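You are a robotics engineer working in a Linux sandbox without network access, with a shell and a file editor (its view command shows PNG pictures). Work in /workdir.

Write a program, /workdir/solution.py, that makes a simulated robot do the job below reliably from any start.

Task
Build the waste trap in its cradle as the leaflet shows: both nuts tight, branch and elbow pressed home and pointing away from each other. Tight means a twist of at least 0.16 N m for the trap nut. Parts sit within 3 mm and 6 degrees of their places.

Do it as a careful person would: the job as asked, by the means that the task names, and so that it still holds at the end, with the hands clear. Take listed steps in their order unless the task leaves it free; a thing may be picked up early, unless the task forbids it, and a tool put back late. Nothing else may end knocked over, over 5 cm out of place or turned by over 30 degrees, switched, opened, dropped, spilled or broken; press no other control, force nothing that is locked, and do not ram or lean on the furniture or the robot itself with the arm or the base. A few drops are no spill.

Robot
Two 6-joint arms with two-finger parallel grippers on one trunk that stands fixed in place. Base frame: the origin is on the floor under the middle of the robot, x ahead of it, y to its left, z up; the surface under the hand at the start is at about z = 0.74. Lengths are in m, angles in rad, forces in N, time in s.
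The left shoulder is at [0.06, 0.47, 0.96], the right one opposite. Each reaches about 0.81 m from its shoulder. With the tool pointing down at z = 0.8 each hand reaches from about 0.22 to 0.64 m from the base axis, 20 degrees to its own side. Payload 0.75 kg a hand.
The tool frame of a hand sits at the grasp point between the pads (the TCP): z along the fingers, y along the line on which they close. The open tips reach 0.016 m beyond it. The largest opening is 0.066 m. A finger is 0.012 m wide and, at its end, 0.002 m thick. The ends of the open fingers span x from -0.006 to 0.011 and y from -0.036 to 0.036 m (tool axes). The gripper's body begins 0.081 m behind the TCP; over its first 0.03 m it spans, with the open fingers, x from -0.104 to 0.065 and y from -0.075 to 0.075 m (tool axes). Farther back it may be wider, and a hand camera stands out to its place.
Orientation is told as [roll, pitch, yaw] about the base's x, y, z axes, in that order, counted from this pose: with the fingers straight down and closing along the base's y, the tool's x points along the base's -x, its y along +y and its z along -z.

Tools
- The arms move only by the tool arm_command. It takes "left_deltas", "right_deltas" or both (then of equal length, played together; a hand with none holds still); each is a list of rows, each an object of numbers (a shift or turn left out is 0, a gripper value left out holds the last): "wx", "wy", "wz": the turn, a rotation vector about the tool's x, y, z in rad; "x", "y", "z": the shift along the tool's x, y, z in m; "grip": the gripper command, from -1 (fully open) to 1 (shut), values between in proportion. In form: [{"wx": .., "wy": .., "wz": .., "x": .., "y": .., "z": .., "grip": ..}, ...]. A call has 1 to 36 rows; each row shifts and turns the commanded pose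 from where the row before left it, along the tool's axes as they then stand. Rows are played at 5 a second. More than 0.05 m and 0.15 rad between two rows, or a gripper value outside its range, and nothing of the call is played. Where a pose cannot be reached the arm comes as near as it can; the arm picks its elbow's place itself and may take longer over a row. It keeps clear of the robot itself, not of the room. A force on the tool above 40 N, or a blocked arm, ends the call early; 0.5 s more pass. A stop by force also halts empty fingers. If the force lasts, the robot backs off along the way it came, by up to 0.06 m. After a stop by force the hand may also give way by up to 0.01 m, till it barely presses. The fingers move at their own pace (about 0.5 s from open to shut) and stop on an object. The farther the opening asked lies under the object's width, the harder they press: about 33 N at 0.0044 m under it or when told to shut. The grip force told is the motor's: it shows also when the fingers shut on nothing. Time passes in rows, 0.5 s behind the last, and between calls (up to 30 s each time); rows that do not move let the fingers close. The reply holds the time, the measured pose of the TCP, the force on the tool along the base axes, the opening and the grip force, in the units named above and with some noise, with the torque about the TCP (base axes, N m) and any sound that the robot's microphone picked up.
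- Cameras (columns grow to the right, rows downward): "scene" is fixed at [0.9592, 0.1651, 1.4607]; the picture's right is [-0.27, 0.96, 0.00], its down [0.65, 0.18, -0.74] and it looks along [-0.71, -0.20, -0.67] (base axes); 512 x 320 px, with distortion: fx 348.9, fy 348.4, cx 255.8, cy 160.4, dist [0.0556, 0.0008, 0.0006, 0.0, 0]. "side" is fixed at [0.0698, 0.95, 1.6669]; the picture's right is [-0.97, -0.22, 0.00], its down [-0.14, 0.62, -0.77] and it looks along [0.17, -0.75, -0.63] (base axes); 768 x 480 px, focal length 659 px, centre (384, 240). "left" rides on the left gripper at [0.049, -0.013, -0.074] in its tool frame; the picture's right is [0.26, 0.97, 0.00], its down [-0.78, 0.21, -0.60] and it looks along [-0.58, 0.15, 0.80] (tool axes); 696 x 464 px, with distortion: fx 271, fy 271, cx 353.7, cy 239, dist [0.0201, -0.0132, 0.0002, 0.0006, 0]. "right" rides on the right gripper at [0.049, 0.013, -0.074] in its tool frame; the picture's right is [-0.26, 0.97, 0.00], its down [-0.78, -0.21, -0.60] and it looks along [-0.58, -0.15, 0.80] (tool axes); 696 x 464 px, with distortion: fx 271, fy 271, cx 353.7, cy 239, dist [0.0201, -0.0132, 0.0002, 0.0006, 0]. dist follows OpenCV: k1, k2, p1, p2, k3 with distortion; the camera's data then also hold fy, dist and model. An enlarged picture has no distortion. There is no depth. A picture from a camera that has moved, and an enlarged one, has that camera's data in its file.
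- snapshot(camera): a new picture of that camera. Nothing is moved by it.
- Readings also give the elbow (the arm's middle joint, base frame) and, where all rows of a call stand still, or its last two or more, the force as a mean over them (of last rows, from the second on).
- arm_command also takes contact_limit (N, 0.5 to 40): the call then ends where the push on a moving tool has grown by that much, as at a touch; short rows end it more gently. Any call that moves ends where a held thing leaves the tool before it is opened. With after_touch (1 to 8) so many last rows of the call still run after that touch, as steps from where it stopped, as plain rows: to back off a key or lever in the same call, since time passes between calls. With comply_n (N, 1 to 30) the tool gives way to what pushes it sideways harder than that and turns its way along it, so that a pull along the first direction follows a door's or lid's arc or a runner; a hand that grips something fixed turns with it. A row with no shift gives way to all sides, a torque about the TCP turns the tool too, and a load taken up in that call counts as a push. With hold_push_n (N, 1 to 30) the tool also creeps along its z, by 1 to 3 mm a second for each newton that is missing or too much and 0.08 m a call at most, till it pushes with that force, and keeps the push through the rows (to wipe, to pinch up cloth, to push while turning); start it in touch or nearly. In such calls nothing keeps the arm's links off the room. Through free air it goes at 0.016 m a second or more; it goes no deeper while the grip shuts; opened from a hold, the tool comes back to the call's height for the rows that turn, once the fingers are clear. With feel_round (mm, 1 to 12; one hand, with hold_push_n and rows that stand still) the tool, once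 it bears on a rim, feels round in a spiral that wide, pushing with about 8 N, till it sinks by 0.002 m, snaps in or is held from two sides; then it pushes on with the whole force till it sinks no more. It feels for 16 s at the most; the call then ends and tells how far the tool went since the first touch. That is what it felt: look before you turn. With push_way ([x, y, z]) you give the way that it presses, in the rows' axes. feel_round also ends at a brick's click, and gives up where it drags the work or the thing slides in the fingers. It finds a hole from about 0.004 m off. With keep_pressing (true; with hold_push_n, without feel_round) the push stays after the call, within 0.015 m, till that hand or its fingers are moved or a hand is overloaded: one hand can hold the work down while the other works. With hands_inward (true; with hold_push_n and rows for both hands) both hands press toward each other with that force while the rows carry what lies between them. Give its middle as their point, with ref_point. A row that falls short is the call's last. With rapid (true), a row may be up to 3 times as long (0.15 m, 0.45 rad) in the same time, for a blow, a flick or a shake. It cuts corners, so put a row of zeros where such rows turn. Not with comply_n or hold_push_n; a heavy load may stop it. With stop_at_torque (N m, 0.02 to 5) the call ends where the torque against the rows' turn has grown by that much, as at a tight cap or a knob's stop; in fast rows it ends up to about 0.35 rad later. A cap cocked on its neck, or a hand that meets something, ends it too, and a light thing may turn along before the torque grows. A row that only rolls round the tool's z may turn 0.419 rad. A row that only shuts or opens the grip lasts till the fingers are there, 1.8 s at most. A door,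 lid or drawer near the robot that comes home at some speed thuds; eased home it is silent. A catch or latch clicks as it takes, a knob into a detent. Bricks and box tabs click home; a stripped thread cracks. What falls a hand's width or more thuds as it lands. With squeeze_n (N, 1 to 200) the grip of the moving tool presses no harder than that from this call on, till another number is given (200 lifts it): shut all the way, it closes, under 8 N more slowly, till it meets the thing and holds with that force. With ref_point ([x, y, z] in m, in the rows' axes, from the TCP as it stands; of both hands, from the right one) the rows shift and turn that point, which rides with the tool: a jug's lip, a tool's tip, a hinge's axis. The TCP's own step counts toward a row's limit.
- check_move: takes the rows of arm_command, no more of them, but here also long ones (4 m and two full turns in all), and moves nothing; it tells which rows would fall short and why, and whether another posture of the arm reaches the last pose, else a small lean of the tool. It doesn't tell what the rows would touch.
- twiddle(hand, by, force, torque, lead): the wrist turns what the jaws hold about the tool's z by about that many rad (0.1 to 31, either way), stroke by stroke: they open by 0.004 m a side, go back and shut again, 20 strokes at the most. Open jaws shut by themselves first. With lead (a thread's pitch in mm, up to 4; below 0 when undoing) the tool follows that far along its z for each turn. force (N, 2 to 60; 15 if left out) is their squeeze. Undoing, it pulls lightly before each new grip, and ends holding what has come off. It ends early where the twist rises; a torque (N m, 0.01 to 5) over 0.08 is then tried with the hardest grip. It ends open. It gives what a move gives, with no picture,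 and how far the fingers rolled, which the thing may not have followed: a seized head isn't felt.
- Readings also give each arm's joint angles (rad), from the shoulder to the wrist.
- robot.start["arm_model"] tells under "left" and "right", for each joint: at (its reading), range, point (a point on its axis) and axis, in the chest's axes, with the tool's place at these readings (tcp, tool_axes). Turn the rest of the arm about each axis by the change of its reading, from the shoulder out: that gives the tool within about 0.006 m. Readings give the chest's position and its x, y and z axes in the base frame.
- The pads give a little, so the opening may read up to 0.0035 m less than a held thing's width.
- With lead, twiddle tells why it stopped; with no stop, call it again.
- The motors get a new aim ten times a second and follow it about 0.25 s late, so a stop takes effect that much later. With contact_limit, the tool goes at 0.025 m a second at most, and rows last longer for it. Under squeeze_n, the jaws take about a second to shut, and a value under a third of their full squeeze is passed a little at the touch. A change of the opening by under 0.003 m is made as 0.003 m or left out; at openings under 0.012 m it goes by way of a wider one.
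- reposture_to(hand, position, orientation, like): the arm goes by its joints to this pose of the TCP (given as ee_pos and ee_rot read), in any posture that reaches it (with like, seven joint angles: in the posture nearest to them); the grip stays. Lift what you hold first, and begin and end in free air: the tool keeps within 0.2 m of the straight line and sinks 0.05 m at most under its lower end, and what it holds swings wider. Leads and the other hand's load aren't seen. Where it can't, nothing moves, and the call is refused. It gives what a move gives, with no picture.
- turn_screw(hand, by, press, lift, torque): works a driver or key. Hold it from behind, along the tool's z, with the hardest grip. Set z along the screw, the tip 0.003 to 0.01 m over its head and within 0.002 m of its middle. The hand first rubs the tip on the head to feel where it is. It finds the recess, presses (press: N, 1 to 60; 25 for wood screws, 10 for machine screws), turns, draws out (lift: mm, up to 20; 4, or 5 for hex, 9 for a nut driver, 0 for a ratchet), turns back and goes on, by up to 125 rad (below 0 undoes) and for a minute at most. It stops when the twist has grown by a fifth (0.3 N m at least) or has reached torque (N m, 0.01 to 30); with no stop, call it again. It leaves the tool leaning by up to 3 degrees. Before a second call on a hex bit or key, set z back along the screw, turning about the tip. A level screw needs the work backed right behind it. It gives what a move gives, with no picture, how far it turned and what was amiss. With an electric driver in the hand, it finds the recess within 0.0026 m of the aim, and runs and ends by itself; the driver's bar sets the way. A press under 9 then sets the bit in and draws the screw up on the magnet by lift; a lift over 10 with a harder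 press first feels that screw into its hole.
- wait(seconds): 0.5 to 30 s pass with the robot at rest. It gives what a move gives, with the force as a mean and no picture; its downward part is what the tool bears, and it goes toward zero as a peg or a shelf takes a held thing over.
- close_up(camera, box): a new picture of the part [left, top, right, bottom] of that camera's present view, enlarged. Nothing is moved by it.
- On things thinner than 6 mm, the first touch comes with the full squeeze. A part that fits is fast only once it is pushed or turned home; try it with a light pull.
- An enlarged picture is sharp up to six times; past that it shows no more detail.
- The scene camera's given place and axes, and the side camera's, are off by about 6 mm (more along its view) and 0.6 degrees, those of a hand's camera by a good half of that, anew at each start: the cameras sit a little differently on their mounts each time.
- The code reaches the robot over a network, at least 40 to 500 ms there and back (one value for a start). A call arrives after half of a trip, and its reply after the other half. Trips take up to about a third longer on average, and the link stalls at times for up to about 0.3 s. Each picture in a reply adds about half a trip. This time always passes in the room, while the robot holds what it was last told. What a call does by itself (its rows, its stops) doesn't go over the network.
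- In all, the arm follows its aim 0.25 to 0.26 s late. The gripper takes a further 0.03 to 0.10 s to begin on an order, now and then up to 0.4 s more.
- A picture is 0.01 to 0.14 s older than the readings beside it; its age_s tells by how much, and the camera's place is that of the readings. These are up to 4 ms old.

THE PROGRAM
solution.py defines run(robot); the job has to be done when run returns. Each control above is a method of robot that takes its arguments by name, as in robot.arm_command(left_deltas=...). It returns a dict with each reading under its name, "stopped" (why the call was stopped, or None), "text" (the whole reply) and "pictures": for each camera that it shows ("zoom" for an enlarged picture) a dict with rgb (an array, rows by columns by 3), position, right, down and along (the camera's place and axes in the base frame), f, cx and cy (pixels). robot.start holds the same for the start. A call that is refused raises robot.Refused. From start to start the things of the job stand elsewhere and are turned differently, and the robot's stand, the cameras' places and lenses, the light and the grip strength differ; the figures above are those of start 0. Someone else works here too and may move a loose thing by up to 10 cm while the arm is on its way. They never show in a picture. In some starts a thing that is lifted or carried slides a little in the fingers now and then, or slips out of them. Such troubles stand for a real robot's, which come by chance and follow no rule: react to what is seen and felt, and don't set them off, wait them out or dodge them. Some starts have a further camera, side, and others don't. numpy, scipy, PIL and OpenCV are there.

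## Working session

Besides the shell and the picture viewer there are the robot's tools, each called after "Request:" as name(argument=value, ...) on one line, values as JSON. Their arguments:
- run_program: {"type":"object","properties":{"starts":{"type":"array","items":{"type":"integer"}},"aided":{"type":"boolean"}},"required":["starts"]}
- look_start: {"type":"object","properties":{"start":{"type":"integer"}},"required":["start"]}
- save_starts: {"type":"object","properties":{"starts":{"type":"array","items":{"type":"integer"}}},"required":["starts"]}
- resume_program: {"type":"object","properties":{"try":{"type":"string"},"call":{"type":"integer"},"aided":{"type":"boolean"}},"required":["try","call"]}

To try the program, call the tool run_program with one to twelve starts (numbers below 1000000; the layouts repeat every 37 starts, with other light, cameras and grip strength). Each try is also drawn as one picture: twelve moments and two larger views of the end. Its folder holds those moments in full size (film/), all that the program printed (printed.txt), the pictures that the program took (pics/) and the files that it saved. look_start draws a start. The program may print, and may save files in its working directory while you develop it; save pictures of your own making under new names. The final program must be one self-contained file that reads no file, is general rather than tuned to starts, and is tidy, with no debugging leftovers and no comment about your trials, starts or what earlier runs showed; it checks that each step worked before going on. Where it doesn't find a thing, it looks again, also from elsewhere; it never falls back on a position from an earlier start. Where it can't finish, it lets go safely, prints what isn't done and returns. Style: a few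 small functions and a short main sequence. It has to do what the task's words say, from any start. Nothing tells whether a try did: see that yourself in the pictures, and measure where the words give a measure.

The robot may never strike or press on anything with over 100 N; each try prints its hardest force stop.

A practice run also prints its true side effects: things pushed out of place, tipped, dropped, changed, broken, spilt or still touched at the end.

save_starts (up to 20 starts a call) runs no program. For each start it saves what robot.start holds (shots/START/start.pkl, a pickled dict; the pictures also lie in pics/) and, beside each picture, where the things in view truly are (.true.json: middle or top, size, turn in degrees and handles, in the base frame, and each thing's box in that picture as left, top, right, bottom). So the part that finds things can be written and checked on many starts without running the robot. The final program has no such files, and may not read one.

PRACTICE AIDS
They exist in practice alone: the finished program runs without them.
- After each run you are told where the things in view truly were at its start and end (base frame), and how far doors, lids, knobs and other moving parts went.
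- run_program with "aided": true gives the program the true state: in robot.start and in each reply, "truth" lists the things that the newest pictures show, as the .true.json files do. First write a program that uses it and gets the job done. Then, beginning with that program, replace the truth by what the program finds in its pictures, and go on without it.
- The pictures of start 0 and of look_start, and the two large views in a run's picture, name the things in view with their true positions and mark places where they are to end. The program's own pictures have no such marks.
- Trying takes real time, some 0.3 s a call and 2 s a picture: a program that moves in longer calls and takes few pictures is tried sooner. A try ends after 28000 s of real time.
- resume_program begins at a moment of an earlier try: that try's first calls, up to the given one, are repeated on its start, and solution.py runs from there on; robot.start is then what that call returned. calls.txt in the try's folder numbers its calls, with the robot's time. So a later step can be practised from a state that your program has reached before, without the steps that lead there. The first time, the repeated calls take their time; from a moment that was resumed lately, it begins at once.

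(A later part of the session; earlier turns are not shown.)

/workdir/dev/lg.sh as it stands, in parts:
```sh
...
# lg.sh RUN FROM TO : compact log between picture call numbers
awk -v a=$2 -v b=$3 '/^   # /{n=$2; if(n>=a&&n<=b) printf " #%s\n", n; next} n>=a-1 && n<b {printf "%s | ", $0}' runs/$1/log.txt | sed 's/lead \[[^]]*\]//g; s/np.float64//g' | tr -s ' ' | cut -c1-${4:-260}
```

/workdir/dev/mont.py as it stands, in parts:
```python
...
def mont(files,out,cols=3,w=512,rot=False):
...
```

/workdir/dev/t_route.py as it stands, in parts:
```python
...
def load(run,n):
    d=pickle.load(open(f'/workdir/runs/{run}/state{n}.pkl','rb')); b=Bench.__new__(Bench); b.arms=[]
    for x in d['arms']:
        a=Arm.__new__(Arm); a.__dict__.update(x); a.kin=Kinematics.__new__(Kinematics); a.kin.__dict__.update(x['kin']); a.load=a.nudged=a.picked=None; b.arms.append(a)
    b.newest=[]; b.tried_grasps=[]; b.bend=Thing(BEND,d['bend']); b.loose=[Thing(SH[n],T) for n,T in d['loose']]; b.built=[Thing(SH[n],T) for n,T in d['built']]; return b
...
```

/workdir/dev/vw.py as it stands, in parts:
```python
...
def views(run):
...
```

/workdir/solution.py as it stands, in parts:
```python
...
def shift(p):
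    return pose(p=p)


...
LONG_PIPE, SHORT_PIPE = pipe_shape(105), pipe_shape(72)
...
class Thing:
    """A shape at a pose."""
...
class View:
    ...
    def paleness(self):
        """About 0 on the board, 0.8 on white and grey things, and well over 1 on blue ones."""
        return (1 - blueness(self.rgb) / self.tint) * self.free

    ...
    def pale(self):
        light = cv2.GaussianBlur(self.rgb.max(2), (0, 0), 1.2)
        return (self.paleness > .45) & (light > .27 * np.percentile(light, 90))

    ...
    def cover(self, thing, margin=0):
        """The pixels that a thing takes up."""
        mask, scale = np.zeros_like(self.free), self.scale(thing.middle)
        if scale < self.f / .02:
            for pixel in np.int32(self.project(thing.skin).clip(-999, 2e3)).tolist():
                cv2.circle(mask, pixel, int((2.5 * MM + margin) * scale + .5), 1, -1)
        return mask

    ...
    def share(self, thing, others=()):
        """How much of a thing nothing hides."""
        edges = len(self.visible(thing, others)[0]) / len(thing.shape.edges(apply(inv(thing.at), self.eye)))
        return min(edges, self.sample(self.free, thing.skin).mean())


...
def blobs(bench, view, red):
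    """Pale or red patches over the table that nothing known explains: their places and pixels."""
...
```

Request:
run_program(starts=[247])

```text
start 247: the program ran to its end; ended at 439 s after 211 calls; force stops 0; side effects: none; picture: runs/054_start247/film.png
truly, at the start (base frame, m): long pipe middle [0.653, 0.174, 0.81], turned 147.0 degrees; sealing washer middle [0.44, 0.2, 0.771], turned -90.0 degrees; short pipe middle [0.395, -0.231, 0.794], turned 40.0 degrees; sealing washer middle [0.44, -0.1, 0.771], turned -90.0 degrees; trap nut middle [0.431, 0.334, 0.769], turned 165.0 degrees; appliance branch middle [0.525, 0.367, 0.777], turned -53.0 degrees; trap nut middle [0.42, 0.04, 0.769], turned 179.0 degrees; outlet elbow middle [0.528, -0.233, 0.781], turned 101.0 degrees; trap bend middle [0.55, 0.05, 0.811], turned -90.0 degrees; waste trap board middle [0.51, 0.05, 0.782], turned -90.0 degrees
truly, at the end (base frame, m): long pipe middle [0.653, 0.174, 0.81], turned 147.0 degrees; sealing washer middle [0.44, 0.2, 0.771], turned -90.0 degrees; short pipe middle [0.395, -0.231, 0.794], turned 40.0 degrees; sealing washer middle [0.44, -0.1, 0.771], turned -90.0 degrees; trap nut middle [0.431, 0.334, 0.769], turned 165.0 degrees; appliance branch middle [0.525, 0.367, 0.777], turned -53.0 degrees; trap nut middle [0.42, 0.04, 0.769], turned 179.0 degrees; outlet elbow middle [0.528, -0.233, 0.781], turned 101.0 degrees; trap bend middle [0.55, 0.05, 0.811], turned -90.0 degrees; waste trap board middle [0.51, 0.05, 0.782], turned -90.0 degrees; leaflet middle [0.825, 0.042, 0.873], turned -87.0 degrees
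missing ['long']
```

```bash
cd /workdir; cp dev/final_053.py solution.py; grep -v "^relook\|relook$" runs/054_start247/log.txt | sed 's/np.float64//g' | cut -c1-170 | sed -n '18,200p' | tr '\n' '|' | sed 's/|   #/ #/g' | tr '|' '\n'
```

```text
blue [17.57  5.66]
calib [-24.3    2.15  -4.25  63.71 -25.24 -36.11   9.31   1.95  -9.99  -9.91 -21.35 -20.74 553.88  51.55 864.86   4.35] 0.7454237420411305 # 45 wide
identify False [0.45 0.2  0.78] [('washer', (0.66)), ('washer', (0.66)), ('washer', (0.66))] # 46 ident
identify False [0.42 0.04 0.78] [('nut', (0.73)), ('nut', (0.73)), ('nut', (0.73)), ('branch', (0.26))] # 47 ident # 50 wide # 54 wide
identify False [0.31 0.14 0.78] [('long', (0.0)), ('long', (0.0)), ('short', (0.0)), ('short', (0.0))]
identify True [0.31 0.14 0.78] [('branch', (0.13)), ('branch', (0.13)), ('branch', (0.13)), ('long', (0.0))] # 55 ident # 58 wide # 61 wide
identify False [0.54 0.36 0.78] [('elbow', (0.27)), ('elbow', (0.26)), ('elbow', (0.26)), ('branch', (0.21))]
identify True [0.54 0.36 0.78] [('branch', (0.74)), ('branch', (0.74)), ('branch', (0.74)), ('branch', (0.74))] # 62 ident
identify False [0.43 0.33 0.78] [('nut', (0.7)), ('nut', (0.7)), ('nut', (0.69)), ('branch', (0.4))] # 63 ident
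identify False [0.3  0.26 0.78] [('branch', (0.1)), ('branch', (0.07)), ('long', (0.02)), ('short', (0.01))]
identify True [0.3  0.26 0.78] [('long', (0.0)), ('long', (0.0)), ('long', (0.0)), ('long', (0.0))] # 64 ident # 67 wide # 72 wide # 75 wide # 79 wide # 82 wide
identify False [ 0.45 -0.09  0.78] [('washer', (0.66)), ('washer', (0.64)), ('washer', (0.64))] # 83 ident # 88 wide # 91 wide
identify False [ 0.53 -0.23  0.78] [('elbow', (0.21)), ('elbow', (0.19)), ('elbow', (0.18)), ('short', (0.11))]
identify True [ 0.53 -0.23  0.78] [('elbow', (0.69)), ('elbow', (0.69)), ('elbow', (0.69)), ('elbow', (0.69))] # 92 ident
identify False [ 0.42 -0.22  0.78] [('short', (0.82)), ('short', (0.8)), ('short', (0.8)), ('elbow', (0.32))] # 93 ident # 97 wide # 100 wide # 104 wide # 107 wide # 113 wide # 117 wide # 122 wide # 125 wide # 129 wide # 132 wide # 137 wide
identify False [ 0.32 -0.09  0.78] [('short', (0.17)), ('short', (0.17)), ('short', (0.17)), ('elbow', (0.14))]
identify True [ 0.32 -0.09  0.78] [('nut', (0.51)), ('nut', (0.45)), ('long', (0.33)), ('long', (0.31))] # 138 ident # 141 wide # 145 wide
identify False [ 0.31 -0.24  0.78] [('long', (0.0)), ('long', (0.0)), ('short', (0.0)), ('short', (0.0))]
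identify True [ 0.31 -0.24  0.78] [('branch', (0.21)), ('long', (0.0)), ('long', (0.0)), ('long', (0.0))] # 146 ident # 150 wide # 154 wide # 157 wide # 161 wide # 164 wide # 168 wide
identify False [0.31 0.15 0.78] [('long', (0.18)), ('long', (0.16)), ('long', (0.0)), ('short', (0.0))]
identify True [0.31 0.15 0.78] [('nut', (0.4)), ('nut', (0.4)), ('nut', (0.4)), ('nut', (0.4))] # 169 ident # 172 wide # 176 wide
identify False [0.31 0.31 0.78] [('long', (0.0)), ('long', (0.0)), ('short', (0.0)), ('short', (0.0))]
identify True [0.31 0.31 0.78] [('long', (0.0)), ('long', (0.0)), ('long', (0.0)), ('long', (0.0))] # 177 ident # 180 wide # 185 wide # 188 wide # 192 wide # 195 wide # 200 wide # 204 wide # 208 wide # 211 wide
== state 211 calibrated
```

```bash
cd /workdir; cmp solution.py dev/final_053.py && echo "solution is final_053"; cat > /tmp/h.py <<'E'
import sys; sys.path.insert(0,'/workdir/dev')
from t_route import *
b=load('054_start247',211); V=views('054_start247')
pipe=Thing(LONG_PIPE,shift([.657,.176,.759]))
ims=[]
for n,r in V.recs.items():
    if r['tag']!='wide': continue
    v,_,_=V(n); sh=v.share(pipe)
    if sh>.5:
        cov=v.cover(pipe)>0
        print(n,'share %.2f'%sh,'pale %.2f'%v.pale[cov].mean(),'paleness %.2f'%np.median(v.paleness[cov]),[p.round(2) for p,_ in blobs(b,v,False)])
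        im=v.rgb[...,::-1].copy(); im2=im.copy(); im2[v.pale]=(im2[v.pale]*.5+np.array([0,128,0])).astype(np.uint8)
        ims.append((n,np.hstack([im,im2])))
fs=[]
for n,im in ims[:12]:
    cv2.imwrite(f'/tmp/w{n}.png',im); fs.append(f'/tmp/w{n}.png')
mont(fs,'/tmp/m.png',2,800)
E
python3 /tmp/h.py
```

```text
solution is final_053
45 share 0.74 pale 0.27 paleness 0.29 []
50 share 1.00 pale 0.26 paleness 0.33 []
82 share 0.66 pale 0.63 paleness 0.54 [array([0.66, 0.16, 0.78])]
104 share 1.00 pale 0.28 paleness 0.33 []
107 share 1.00 pale 0.32 paleness 0.35 []
161 share 0.56 pale 0.09 paleness 0.22 []
164 share 1.00 pale 0.30 paleness 0.39 []
```

View /tmp/m.png

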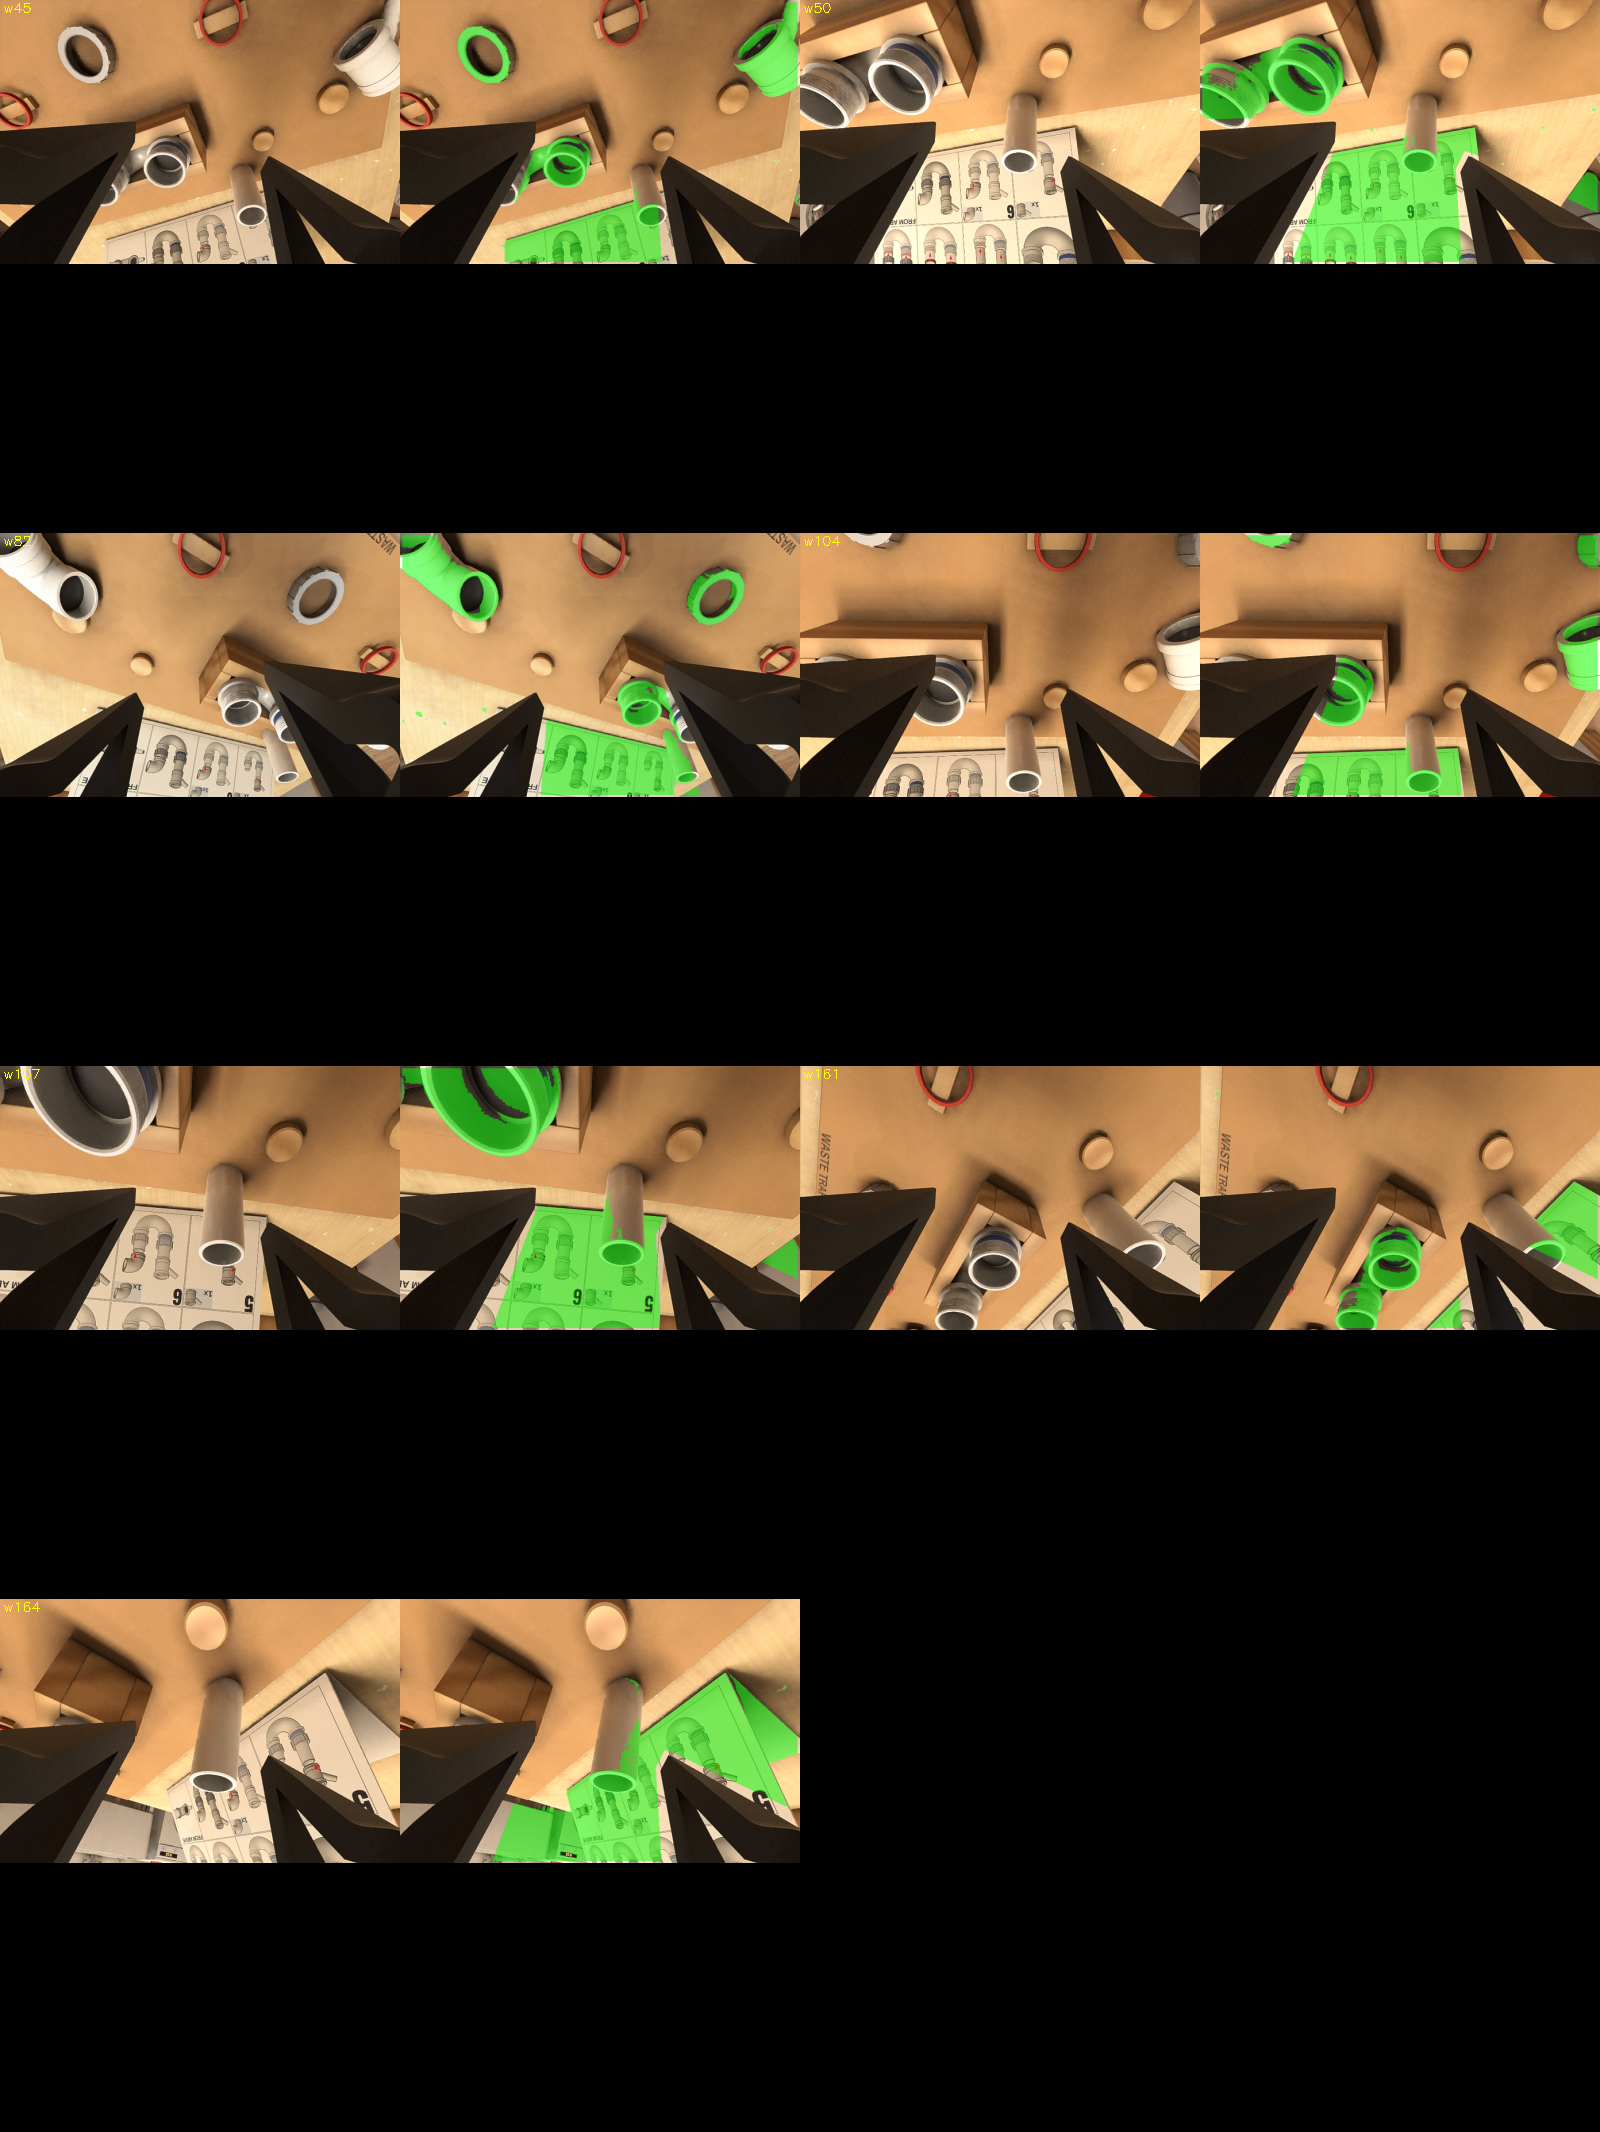

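```bash
cd /workdir; ls; ls src dev; wc -l src/* solution.py; cmp solution.py dev/final_053.py && echo same
```

```text
dev
pics
runs
shots
solution.py
src
start0
dev:
an1.py
an2.py
an3.py
an4.py
an5.py
autofit.py
br1.py
br2.py
br3.py
build.sh
ed.py
el617.pkl
final.sh
final_053.py
finding_with_comb.py.txt
fitshape.py
g.py
glob0.py
lg.sh
lib0.py
lint.py
low.sh
lowlog.py
lowstat.py
lowstat2.py
lowstat3.py
mark.py
mont.py
nutlog.py
off.py
offplan.py
plot.py
pose2_bend.pkl
pose2_branch.pkl
pose2_elbow.pkl
pose2_nut.pkl
pose2_pipe.pkl
pose2_washer.pkl
pose_branch.pkl
pose_elbow.pkl
rec.py
shp0.py
spig.py
src_044
src_045
src_045pre
src_046
src_050
src_053
t_base.py
t_blind.py
t_blind2.py
t_drop.py
t_fing.py
t_flip.py
t_fol.py
t_gut.py
t_gut2.py
t_hard.py
t_id.py
t_leaf.py
t_leaf2.py
t_leaf3.py
t_leaf4.py
t_p.py
t_perch.py
t_pinch.py
t_roll.py
t_route.py
t_steer.py
t_v.py
vis0.py
vw.py
x1.py
x10.py
x11.py
x12.py
x13.py
x14.py
x15.py
x16.py
x17.py
x18.py
x2.py
x3.py
x4.py
x5.py
x6.py
x7.py
x8.py
x9.py
x_aim.py
x_grip.py
x_res.py
x_survey.py
xlib.py

src:
00_geometry.py
10_shapes.py
20_vision.py
30_kinematics.py
40_arm.py
50_bench.py
60_finding.py
70_planning.py
80_handling.py
90_main.py
    93 src/00_geometry.py
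   140 src/10_shapes.py
   206 src/20_vision.py
    56 src/30_kinematics.py
   205 src/40_arm.py
   146 src/50_bench.py
   254 src/60_finding.py
   173 src/70_planning.py
   442 src/80_handling.py
    57 src/90_main.py
  1734 solution.py
  3506 total
same
```

```bash
cd /workdir; cat src/60_finding.py
```

```text
# ---------------------------------------------------------------- finding the parts

ANY_TURN = pose(Rotation.random(5000, random_state=0).as_matrix())
WIDE, FINGERTIPS = (90, 0, 606, 344), (155, 80, 551, 344)  # parts of a hand camera's view
BEND_BELLY = box_points((-22, -60, -70), (22, 60, -38))


def resting(view, shape, point, floor, turns):
    """Poses of a shape that rests at a height with its middle in line with a point."""
    heights = floor - ((shape.skin[::4] - shape.middle) @ turns[:, 2, :3].T).min(0)
    return shift(view.ground(view.project(point), heights)) @ turns @ shift(-shape.middle)


def outline_guesses(view, shape, point, floor, blob):
    """The resting poses whose outlines agree best with a blob."""
    poses = resting(view, shape, point, floor, ANY_TURN if shape in (BRANCH, ELBOW) else ANY_TURN[:1500])
    facing = shift(view.eye) @ swing(Z, point - view.eye)
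    cell = 4 * MM / norm(point - view.eye)
    local = apply(inv(facing) @ poses, shape.skin)
    u, v = np.moveaxis(np.int32(local[..., :2] / local[..., 2:] / cell + 18).clip(0, 35), -1, 0)
    outlines = np.zeros((len(poses), 36, 36), bool)
    outlines[np.arange(len(poses))[:, None], u, v] = True
    outlines = np.float32(ndimage.binary_closing(outlines, np.ones((1, 2, 2)))).reshape(len(poses), -1)
    moves, cells = np.mgrid[-4:5, -4:5].reshape(2, -1).T, np.mgrid[-17.5:18, -17.5:18].reshape(2, -1).T
    rays = np.insert((moves[:, None] + cells) * cell, 2, 1, axis=-1)
    seen = np.float32(view.sample(blob, apply(facing, rays)))
    shared = outlines @ seen.T
    overlap = shared / (outlines.sum(1)[:, None] + seen.sum(1) - shared)
    return [Thing(shape, shift(facing[:3, :2] @ moves[overlap[i].argmax()] * 4 * MM) @ poses[i])
            for i in np.argsort(-overlap.max(1))[:60]]


def identify(bench, view, point, red):
    """Which part makes the blob at a point, and how it lies."""
    def rated(thing, score):
        covered = (view.cover(thing) & blob).sum() / max(blob.sum(), 1)
        return thing, score * min(covered / .85, 1) * min(view.share(thing, known) / .8, 1) * bench.bears(thing)

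    found, known = blobs(bench, view, red), bench.things()
    if not found:
        return None
    point, blob = min(found, key=lambda blob: norm(blob[0] - point))
    off_board = box_distance(apply(inv(bench.bend.at), point)[:2], *FIXTURES[0, :, :2])
    floor = np.interp(off_board, (-.03, .02), (BOARD, TABLE))
    for lying in (False, True):
        results = []
        for shape in [shape for shape in bench.missing(*bench.loose) if (shape is WASHER) == red]:
            if lying:
                guesses = best_of([result for guess in outline_guesses(view, shape, point, floor, blob)
                                   for result in view.slide(guess, .006, known, (-.12, 0, .12))], 10)
            else:
                guesses = view.slide(Thing(shape, resting(view, shape, point, floor, np.eye(4)[None])[0]), .06, known)
                guesses += [result for guess, _ in guesses for result in view.slide(guess, .02, known)]
            results += [rated(*view.refine(guess, known)) for guess, _ in guesses]
        for thing, _ in best_of(results, 4 if lying else 1):
            results.append(rated(*view.orient(view.track(thing, known)[0], known)))
        for thing, score in best_of(results, 1):
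            log('identify', lying, point, [(NAMES[t.shape], round(c, 2)) for t, c in best_of(results, 4)])  #D
            if score > (.55 if lying else .63):
                return thing
    return None


def blobs(bench, view, red):
    """Pale or red patches over the table that nothing known explains: their places and pixels."""
    pixels = np.dstack(np.meshgrid(*map(np.arange, view.free.shape[::-1])))
    ground = view.ground(pixels, BOARD)
    ahead, across, _ = np.moveaxis(apply(inv(bench.bend.at), ground), -1, 0)
    area = ((ground - view.eye) @ view.at[:3, 2] / view.f) ** 2
    mask = np.uint8(view.red if red else view.pale) & (np.abs(across) < .47) & (ahead > -.26)
    mask &= view.ground(pixels, PLATFORM[1][2])[..., 0] > PLATFORM[1][0] + .008
    labels = cv2.connectedComponents(mask)[1]
    beyond, cut = (np.bincount(labels.ravel(), weights.ravel())[labels] for weights in (
        area * (ahead > .2), 1 - cv2.erode(view.free, np.ones((3, 3)))))
    mask &= ~((beyond > np.where(cut > 0, 5e-4, 6e-3)) & (ahead > .14))
    cv2.fillConvexPoly(mask, view.hull(apply(bench.bend.at, BEND_BELLY)), 0)
    for thing in bench.things():
        mask &= 1 - view.cover(thing, 3 * MM)
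    count, labels = cv2.connectedComponents(mask if red else cv2.morphologyEx(mask, cv2.MORPH_OPEN, np.ones((3, 3))))
    sizes = np.bincount(labels.ravel(), area.ravel(), count)
    return [(view.ground(pixels[labels == i].mean(0), BOARD + .025), np.uint8(labels == i))
            for i in 1 + np.argsort(-sizes[1:]) if sizes[i] > (1.5e-4 if red else 5e-4)]


def relook(bench, arm, thing, span=.03):
    """Corrects a thing's pose from a new picture. Tells whether it is there, or None if it is hidden."""
    view, others = arm.look(thing.skin, span * .7 + .006), bench.around(thing)
    if view.share(thing, others) < .3:
        return None
    lies = bench.bears(thing)
    seen, score = view.track(thing, others, span if lies else .012)
    if span > .025 and lies:
        seen, score = view.orient(seen, others)
    there = is_real(view, seen, score) and bool(bench.bears(seen) if lies else norm(seen.middle - thing.middle) < .015)
    log('relook', NAMES[thing.shape], there, '%.2f' % score, (seen.middle - thing.middle) * 1e3, seen.middle * 1e3); draw(view, [seen], 'relook')  #D
    if there:
        thing.at = steadied(seen, thing.at)
    return there


def follow(bench, arm):
    """Tells whether the trap is seen. If the loose board has clearly slid, all that is known is shifted with it.
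    Past a load, too little of the trap shows to seek it far."""
    trap, glimpsed = Thing(joined(bench.bend, *bench.built), bench.bend.at), False
    others = bench.newest + ([Thing(arm.load.shape, arm.tool @ arm.load.at)] if arm.load else [])
    for span, yaws in [(.03, [0]), (.1, [0, -.05, .05, -.1, .1])][:1 if arm.load else 2]:
        view, guesses = arm.look(trap.skin, span), [trap.at]
        for at in about(trap.middle, turn(Z, yaws)) @ trap.at:
            guesses += [shift(view.ground(view.project(guess.middle), trap.middle[2]) - trap.middle) @ at
                        for guess, _ in view.slide(Thing(trap.shape, at), span, others)]
        seen, score = best_of([view.fit(Thing(trap.shape, at), others, ROUGH[:5], (.02, .006)) for at in guesses], 1)[0]
        moved, turned = seen.middle - trap.middle, rotvec(seen.at @ inv(trap.at))
        log('FOLLOW %.2f' % score, moved * 1e3, turned / DEG); draw(view, [seen], 'follow')  #D
        if score > .6 and abs(moved[2]) < .008:
            for thing in bench.things() if norm(moved[:2]) > .004 or abs(turned[2]) > 1.5 * DEG else ():
                thing.at = shift(moved * [1, 1, 0]) @ about(trap.middle, turn(Z, turned[2])) @ thing.at
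            return True
        glimpsed |= bool(score > .33 and norm(moved) < .012)
    return glimpsed


def steadied(thing, before):
    """A fitted pose, set upright if it nearly is, and without a turn that leaves the shape the same."""
    axis = thing.at[:3, 2]
    if thing.shape in (LONG_PIPE, SHORT_PIPE, WASHER) and axis @ [-.3, 0, 1] < 0:
        axis = -axis
    R = thing.at if thing.shape in (BRANCH, ELBOW) else before
    R = swing(R[:3, 2], Z if angle_between(axis, Z) < 4 * DEG else axis) @ pose(R[:3, :3])
    return shift(thing.middle) @ R @ shift(-thing.shape.middle)


def is_real(view, thing, score):
    """Whether a fit is good and has its shape's colour."""
    pixels = (view.cover(thing) & view.free) > 0
    coloured = view.red if thing.shape is WASHER else view.paleness > .35
    return bool(score > .45 and pixels.any() and coloured[pixels].mean() > .1)


def inspect(bench, spot, distance, swivel=0):
    """Looks at a spot, forgets the parts that have left it, and makes out new ones. Returns the doubtful places."""
    arm, doubts = bench.nearest_arm(spot), []
    arm.grip(OPEN)
    bench.travel(arm, bench.viewpoint(arm, spot, distance, 0, swivel))
    for thing in list(bench.loose):
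        if norm(thing.middle - spot) < .1 and relook(bench, arm, thing) is False:
            bench.loose.remove(thing)
    if not bench.missing():
        return doubts
    view = arm.look(box=WIDE)
    draw(view, bench.things(), 'wide')  #D
    for red in (True, False):
        for point, _ in blobs(bench, view, red):
            if norm(point - spot) < .16 and any((shape is WASHER) == red for shape in bench.missing()):
                zoom = arm.look(point + .06 * np.r_[np.eye(3), -np.eye(3)], .015)
                thing = identify(bench, zoom, point, red)
                draw(zoom, [thing] if thing else [], 'ident')  #D
                if not thing:
                    doubts.append(point)
                elif all(other.distance(thing.skin).min() > -.002 or norm(other.middle - thing.middle) > .035
                         for other in bench.things()):
                    bench.loose.append(thing)
    return doubts


def survey(bench, start, enough):
    """Looks over the bench, outward from a point and then from other sides, till enough is known."""
    for swivel, distance in ((0, .3), (40, .24), (-40, .24)):
        queue, spot = [apply(bench.bend.at, [x, y, -.085]) for x in (-.14, -.02, .1) for y in (-.3, -.1, .1, .3)], start
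        while queue and not enough():
            spot = queue.pop(int(np.argmin([norm((other - spot) * [1, 2, 1]) for other in queue])))
            for point in inspect(bench, spot, distance, swivel):
                if not enough() and all(thing.distance(point) > .02 for thing in bench.things()):
                    inspect(bench, point, .2, -swivel)


def locate(bench, shape, near, suits):
    """A loose part of a shape, freshly seen. Of two, both must be found; one that lies on the work goes first."""
    for _ in range(3):
        survey(bench, near, lambda: shape not in bench.missing())
        loose = [thing for thing in bench.loose if thing.shape is shape]
        if shape in bench.missing() or not loose:
            break
        thing = min(loose, key=lambda thing: (bench.bears(thing), not suits(thing), norm(thing.middle - near)))
        inspect(bench, thing.middle, .2)
        if thing in bench.loose:
            return thing
        near = thing.middle
    raise Trouble("it is nowhere to be seen", tries=2)


def find_bend(bench):
    """Finds the bend in wide pictures of the bench, roughly. A glimpse of it tells where to look next."""
    spots = [np.array([x, y, .82]) for x in (.47, .4, .55) for y in (.07, -.07, .2, -.2)]
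    for _ in range(len(spots) - 1):
        spot = spots.pop(0)
        arm = bench.nearest_arm(spot)
        bench.travel(arm, bench.viewpoint(arm, spot, .33))
        view = arm.look(box=WIDE)
        guesses = [result for x in np.arange(.34, .68, .08) for y in np.arange(-.28, .3, .08) for result in
                   view.slide(Thing(BEND, shift([x, y, RIM])), .045, spins=(-.3, -.15, 0, .15, .3))]
        for guess, _ in best_of(guesses, 4):
            view = arm.look(guess.skin, .04)
            seen, score = view.track(guess)
            log('find bend', score, view.share(seen), seen.at[:3, 3]); draw(view, [seen], 'bend')  #D
            if score > .62 and seen.at[2, 2] > .98 and abs(seen.at[2, 3] - RIM) < .03:
                if view.share(seen) > .7:
                    bench.bend.at = shift([*seen.at[:2, 3], RIM]) @ turn(Z, np.arctan(seen.at[1, 0] / seen.at[0, 0]))
                    return
                if norm(seen.middle - spot) > .03 and norm(seen.middle - spots[0]) > .03:
                    spots.insert(0, seen.middle)
    raise Trouble("the bend is nowhere to be seen")


def calibrate(bench):
    """Finds the offsets of the joints and the true place of the bend. Tells on which side its blue band is."""
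    sights, blue = [], np.zeros(2)
    for arm in bench.arms:
        backdrops = []
        for distance, tilt, swivel, roll in ((.24, 0, 0, 0), (.17, 30, 40, 0), (.17, 10, 0, 90), (.17, 10, 0, -90),
                                             (.17, 30, -40, 0), (.15, 20, 0, 0)):
            bench.travel(arm, bench.viewpoint(arm, bench.bend.middle, distance, tilt, swivel, roll))
            backdrops.append(arm.look(box=FINGERTIPS))
            view = arm.look(bench.bend.skin, .03)
            seen, score = view.track(bench.bend, span=.04)
            log('bend', score, (seen.at[:3, 3] - bench.bend.at[:3, 3]) * 1e3)  #D
            if score > .62:
                sights.append((arm, arm.q, inv(view.at) @ seen.at))
                adjust(bench, sights)
                for i, y in enumerate((.045, -.045)):
                    band = apply(seen.at, [0, y, -.025])
                    blue[i] += view.sample(view.paleness, band + .024 * unit((view.eye - band) * [1, 1, 0]))
        arm.find_fingers(backdrops)
    log('blue', blue)  #D
    if len(sights) < 6:
        raise Trouble("the bend can't be seen well enough")
    adjust(bench, sights)
    return 1 if blue[0] > blue[1] else -1


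def adjust(bench, sights):
    """Sets the joint offsets and the bend's pose that agree best with all sights of it."""
    def misfit(x):
        bias, bend = dict(zip(bench.arms, x[:12].reshape(2, 6))), shift(x[12:15]) @ turn(Z, x[15])
        errors = np.array([inv(bend) @ arm.kin.tool(q + bias[arm]) @ arm.mount @ seen for arm, q, seen in sights])
        return np.r_[errors[:, :3, 3].ravel() / MM, rotvec(errors).ravel() / (.5 * DEG),
                     x[:12] / np.tile([.015, .008, .012, .04, .025, .04], 2), (x[14] - RIM) / .002]

    x = np.r_[np.zeros(12), bench.bend.at[:3, 3], 0]
    x = least_squares(misfit, x, loss="soft_l1", x_scale=.01).x
    if len(sights) > 10: log('calib', x * 1e3, np.sqrt(np.mean(misfit(x) ** 2)))  #D
    bench.arms[0].bias, bench.arms[1].bias = x[:12].reshape(2, 6)
    bench.bend.at = shift(x[12:15]) @ turn(Z, x[15])
```

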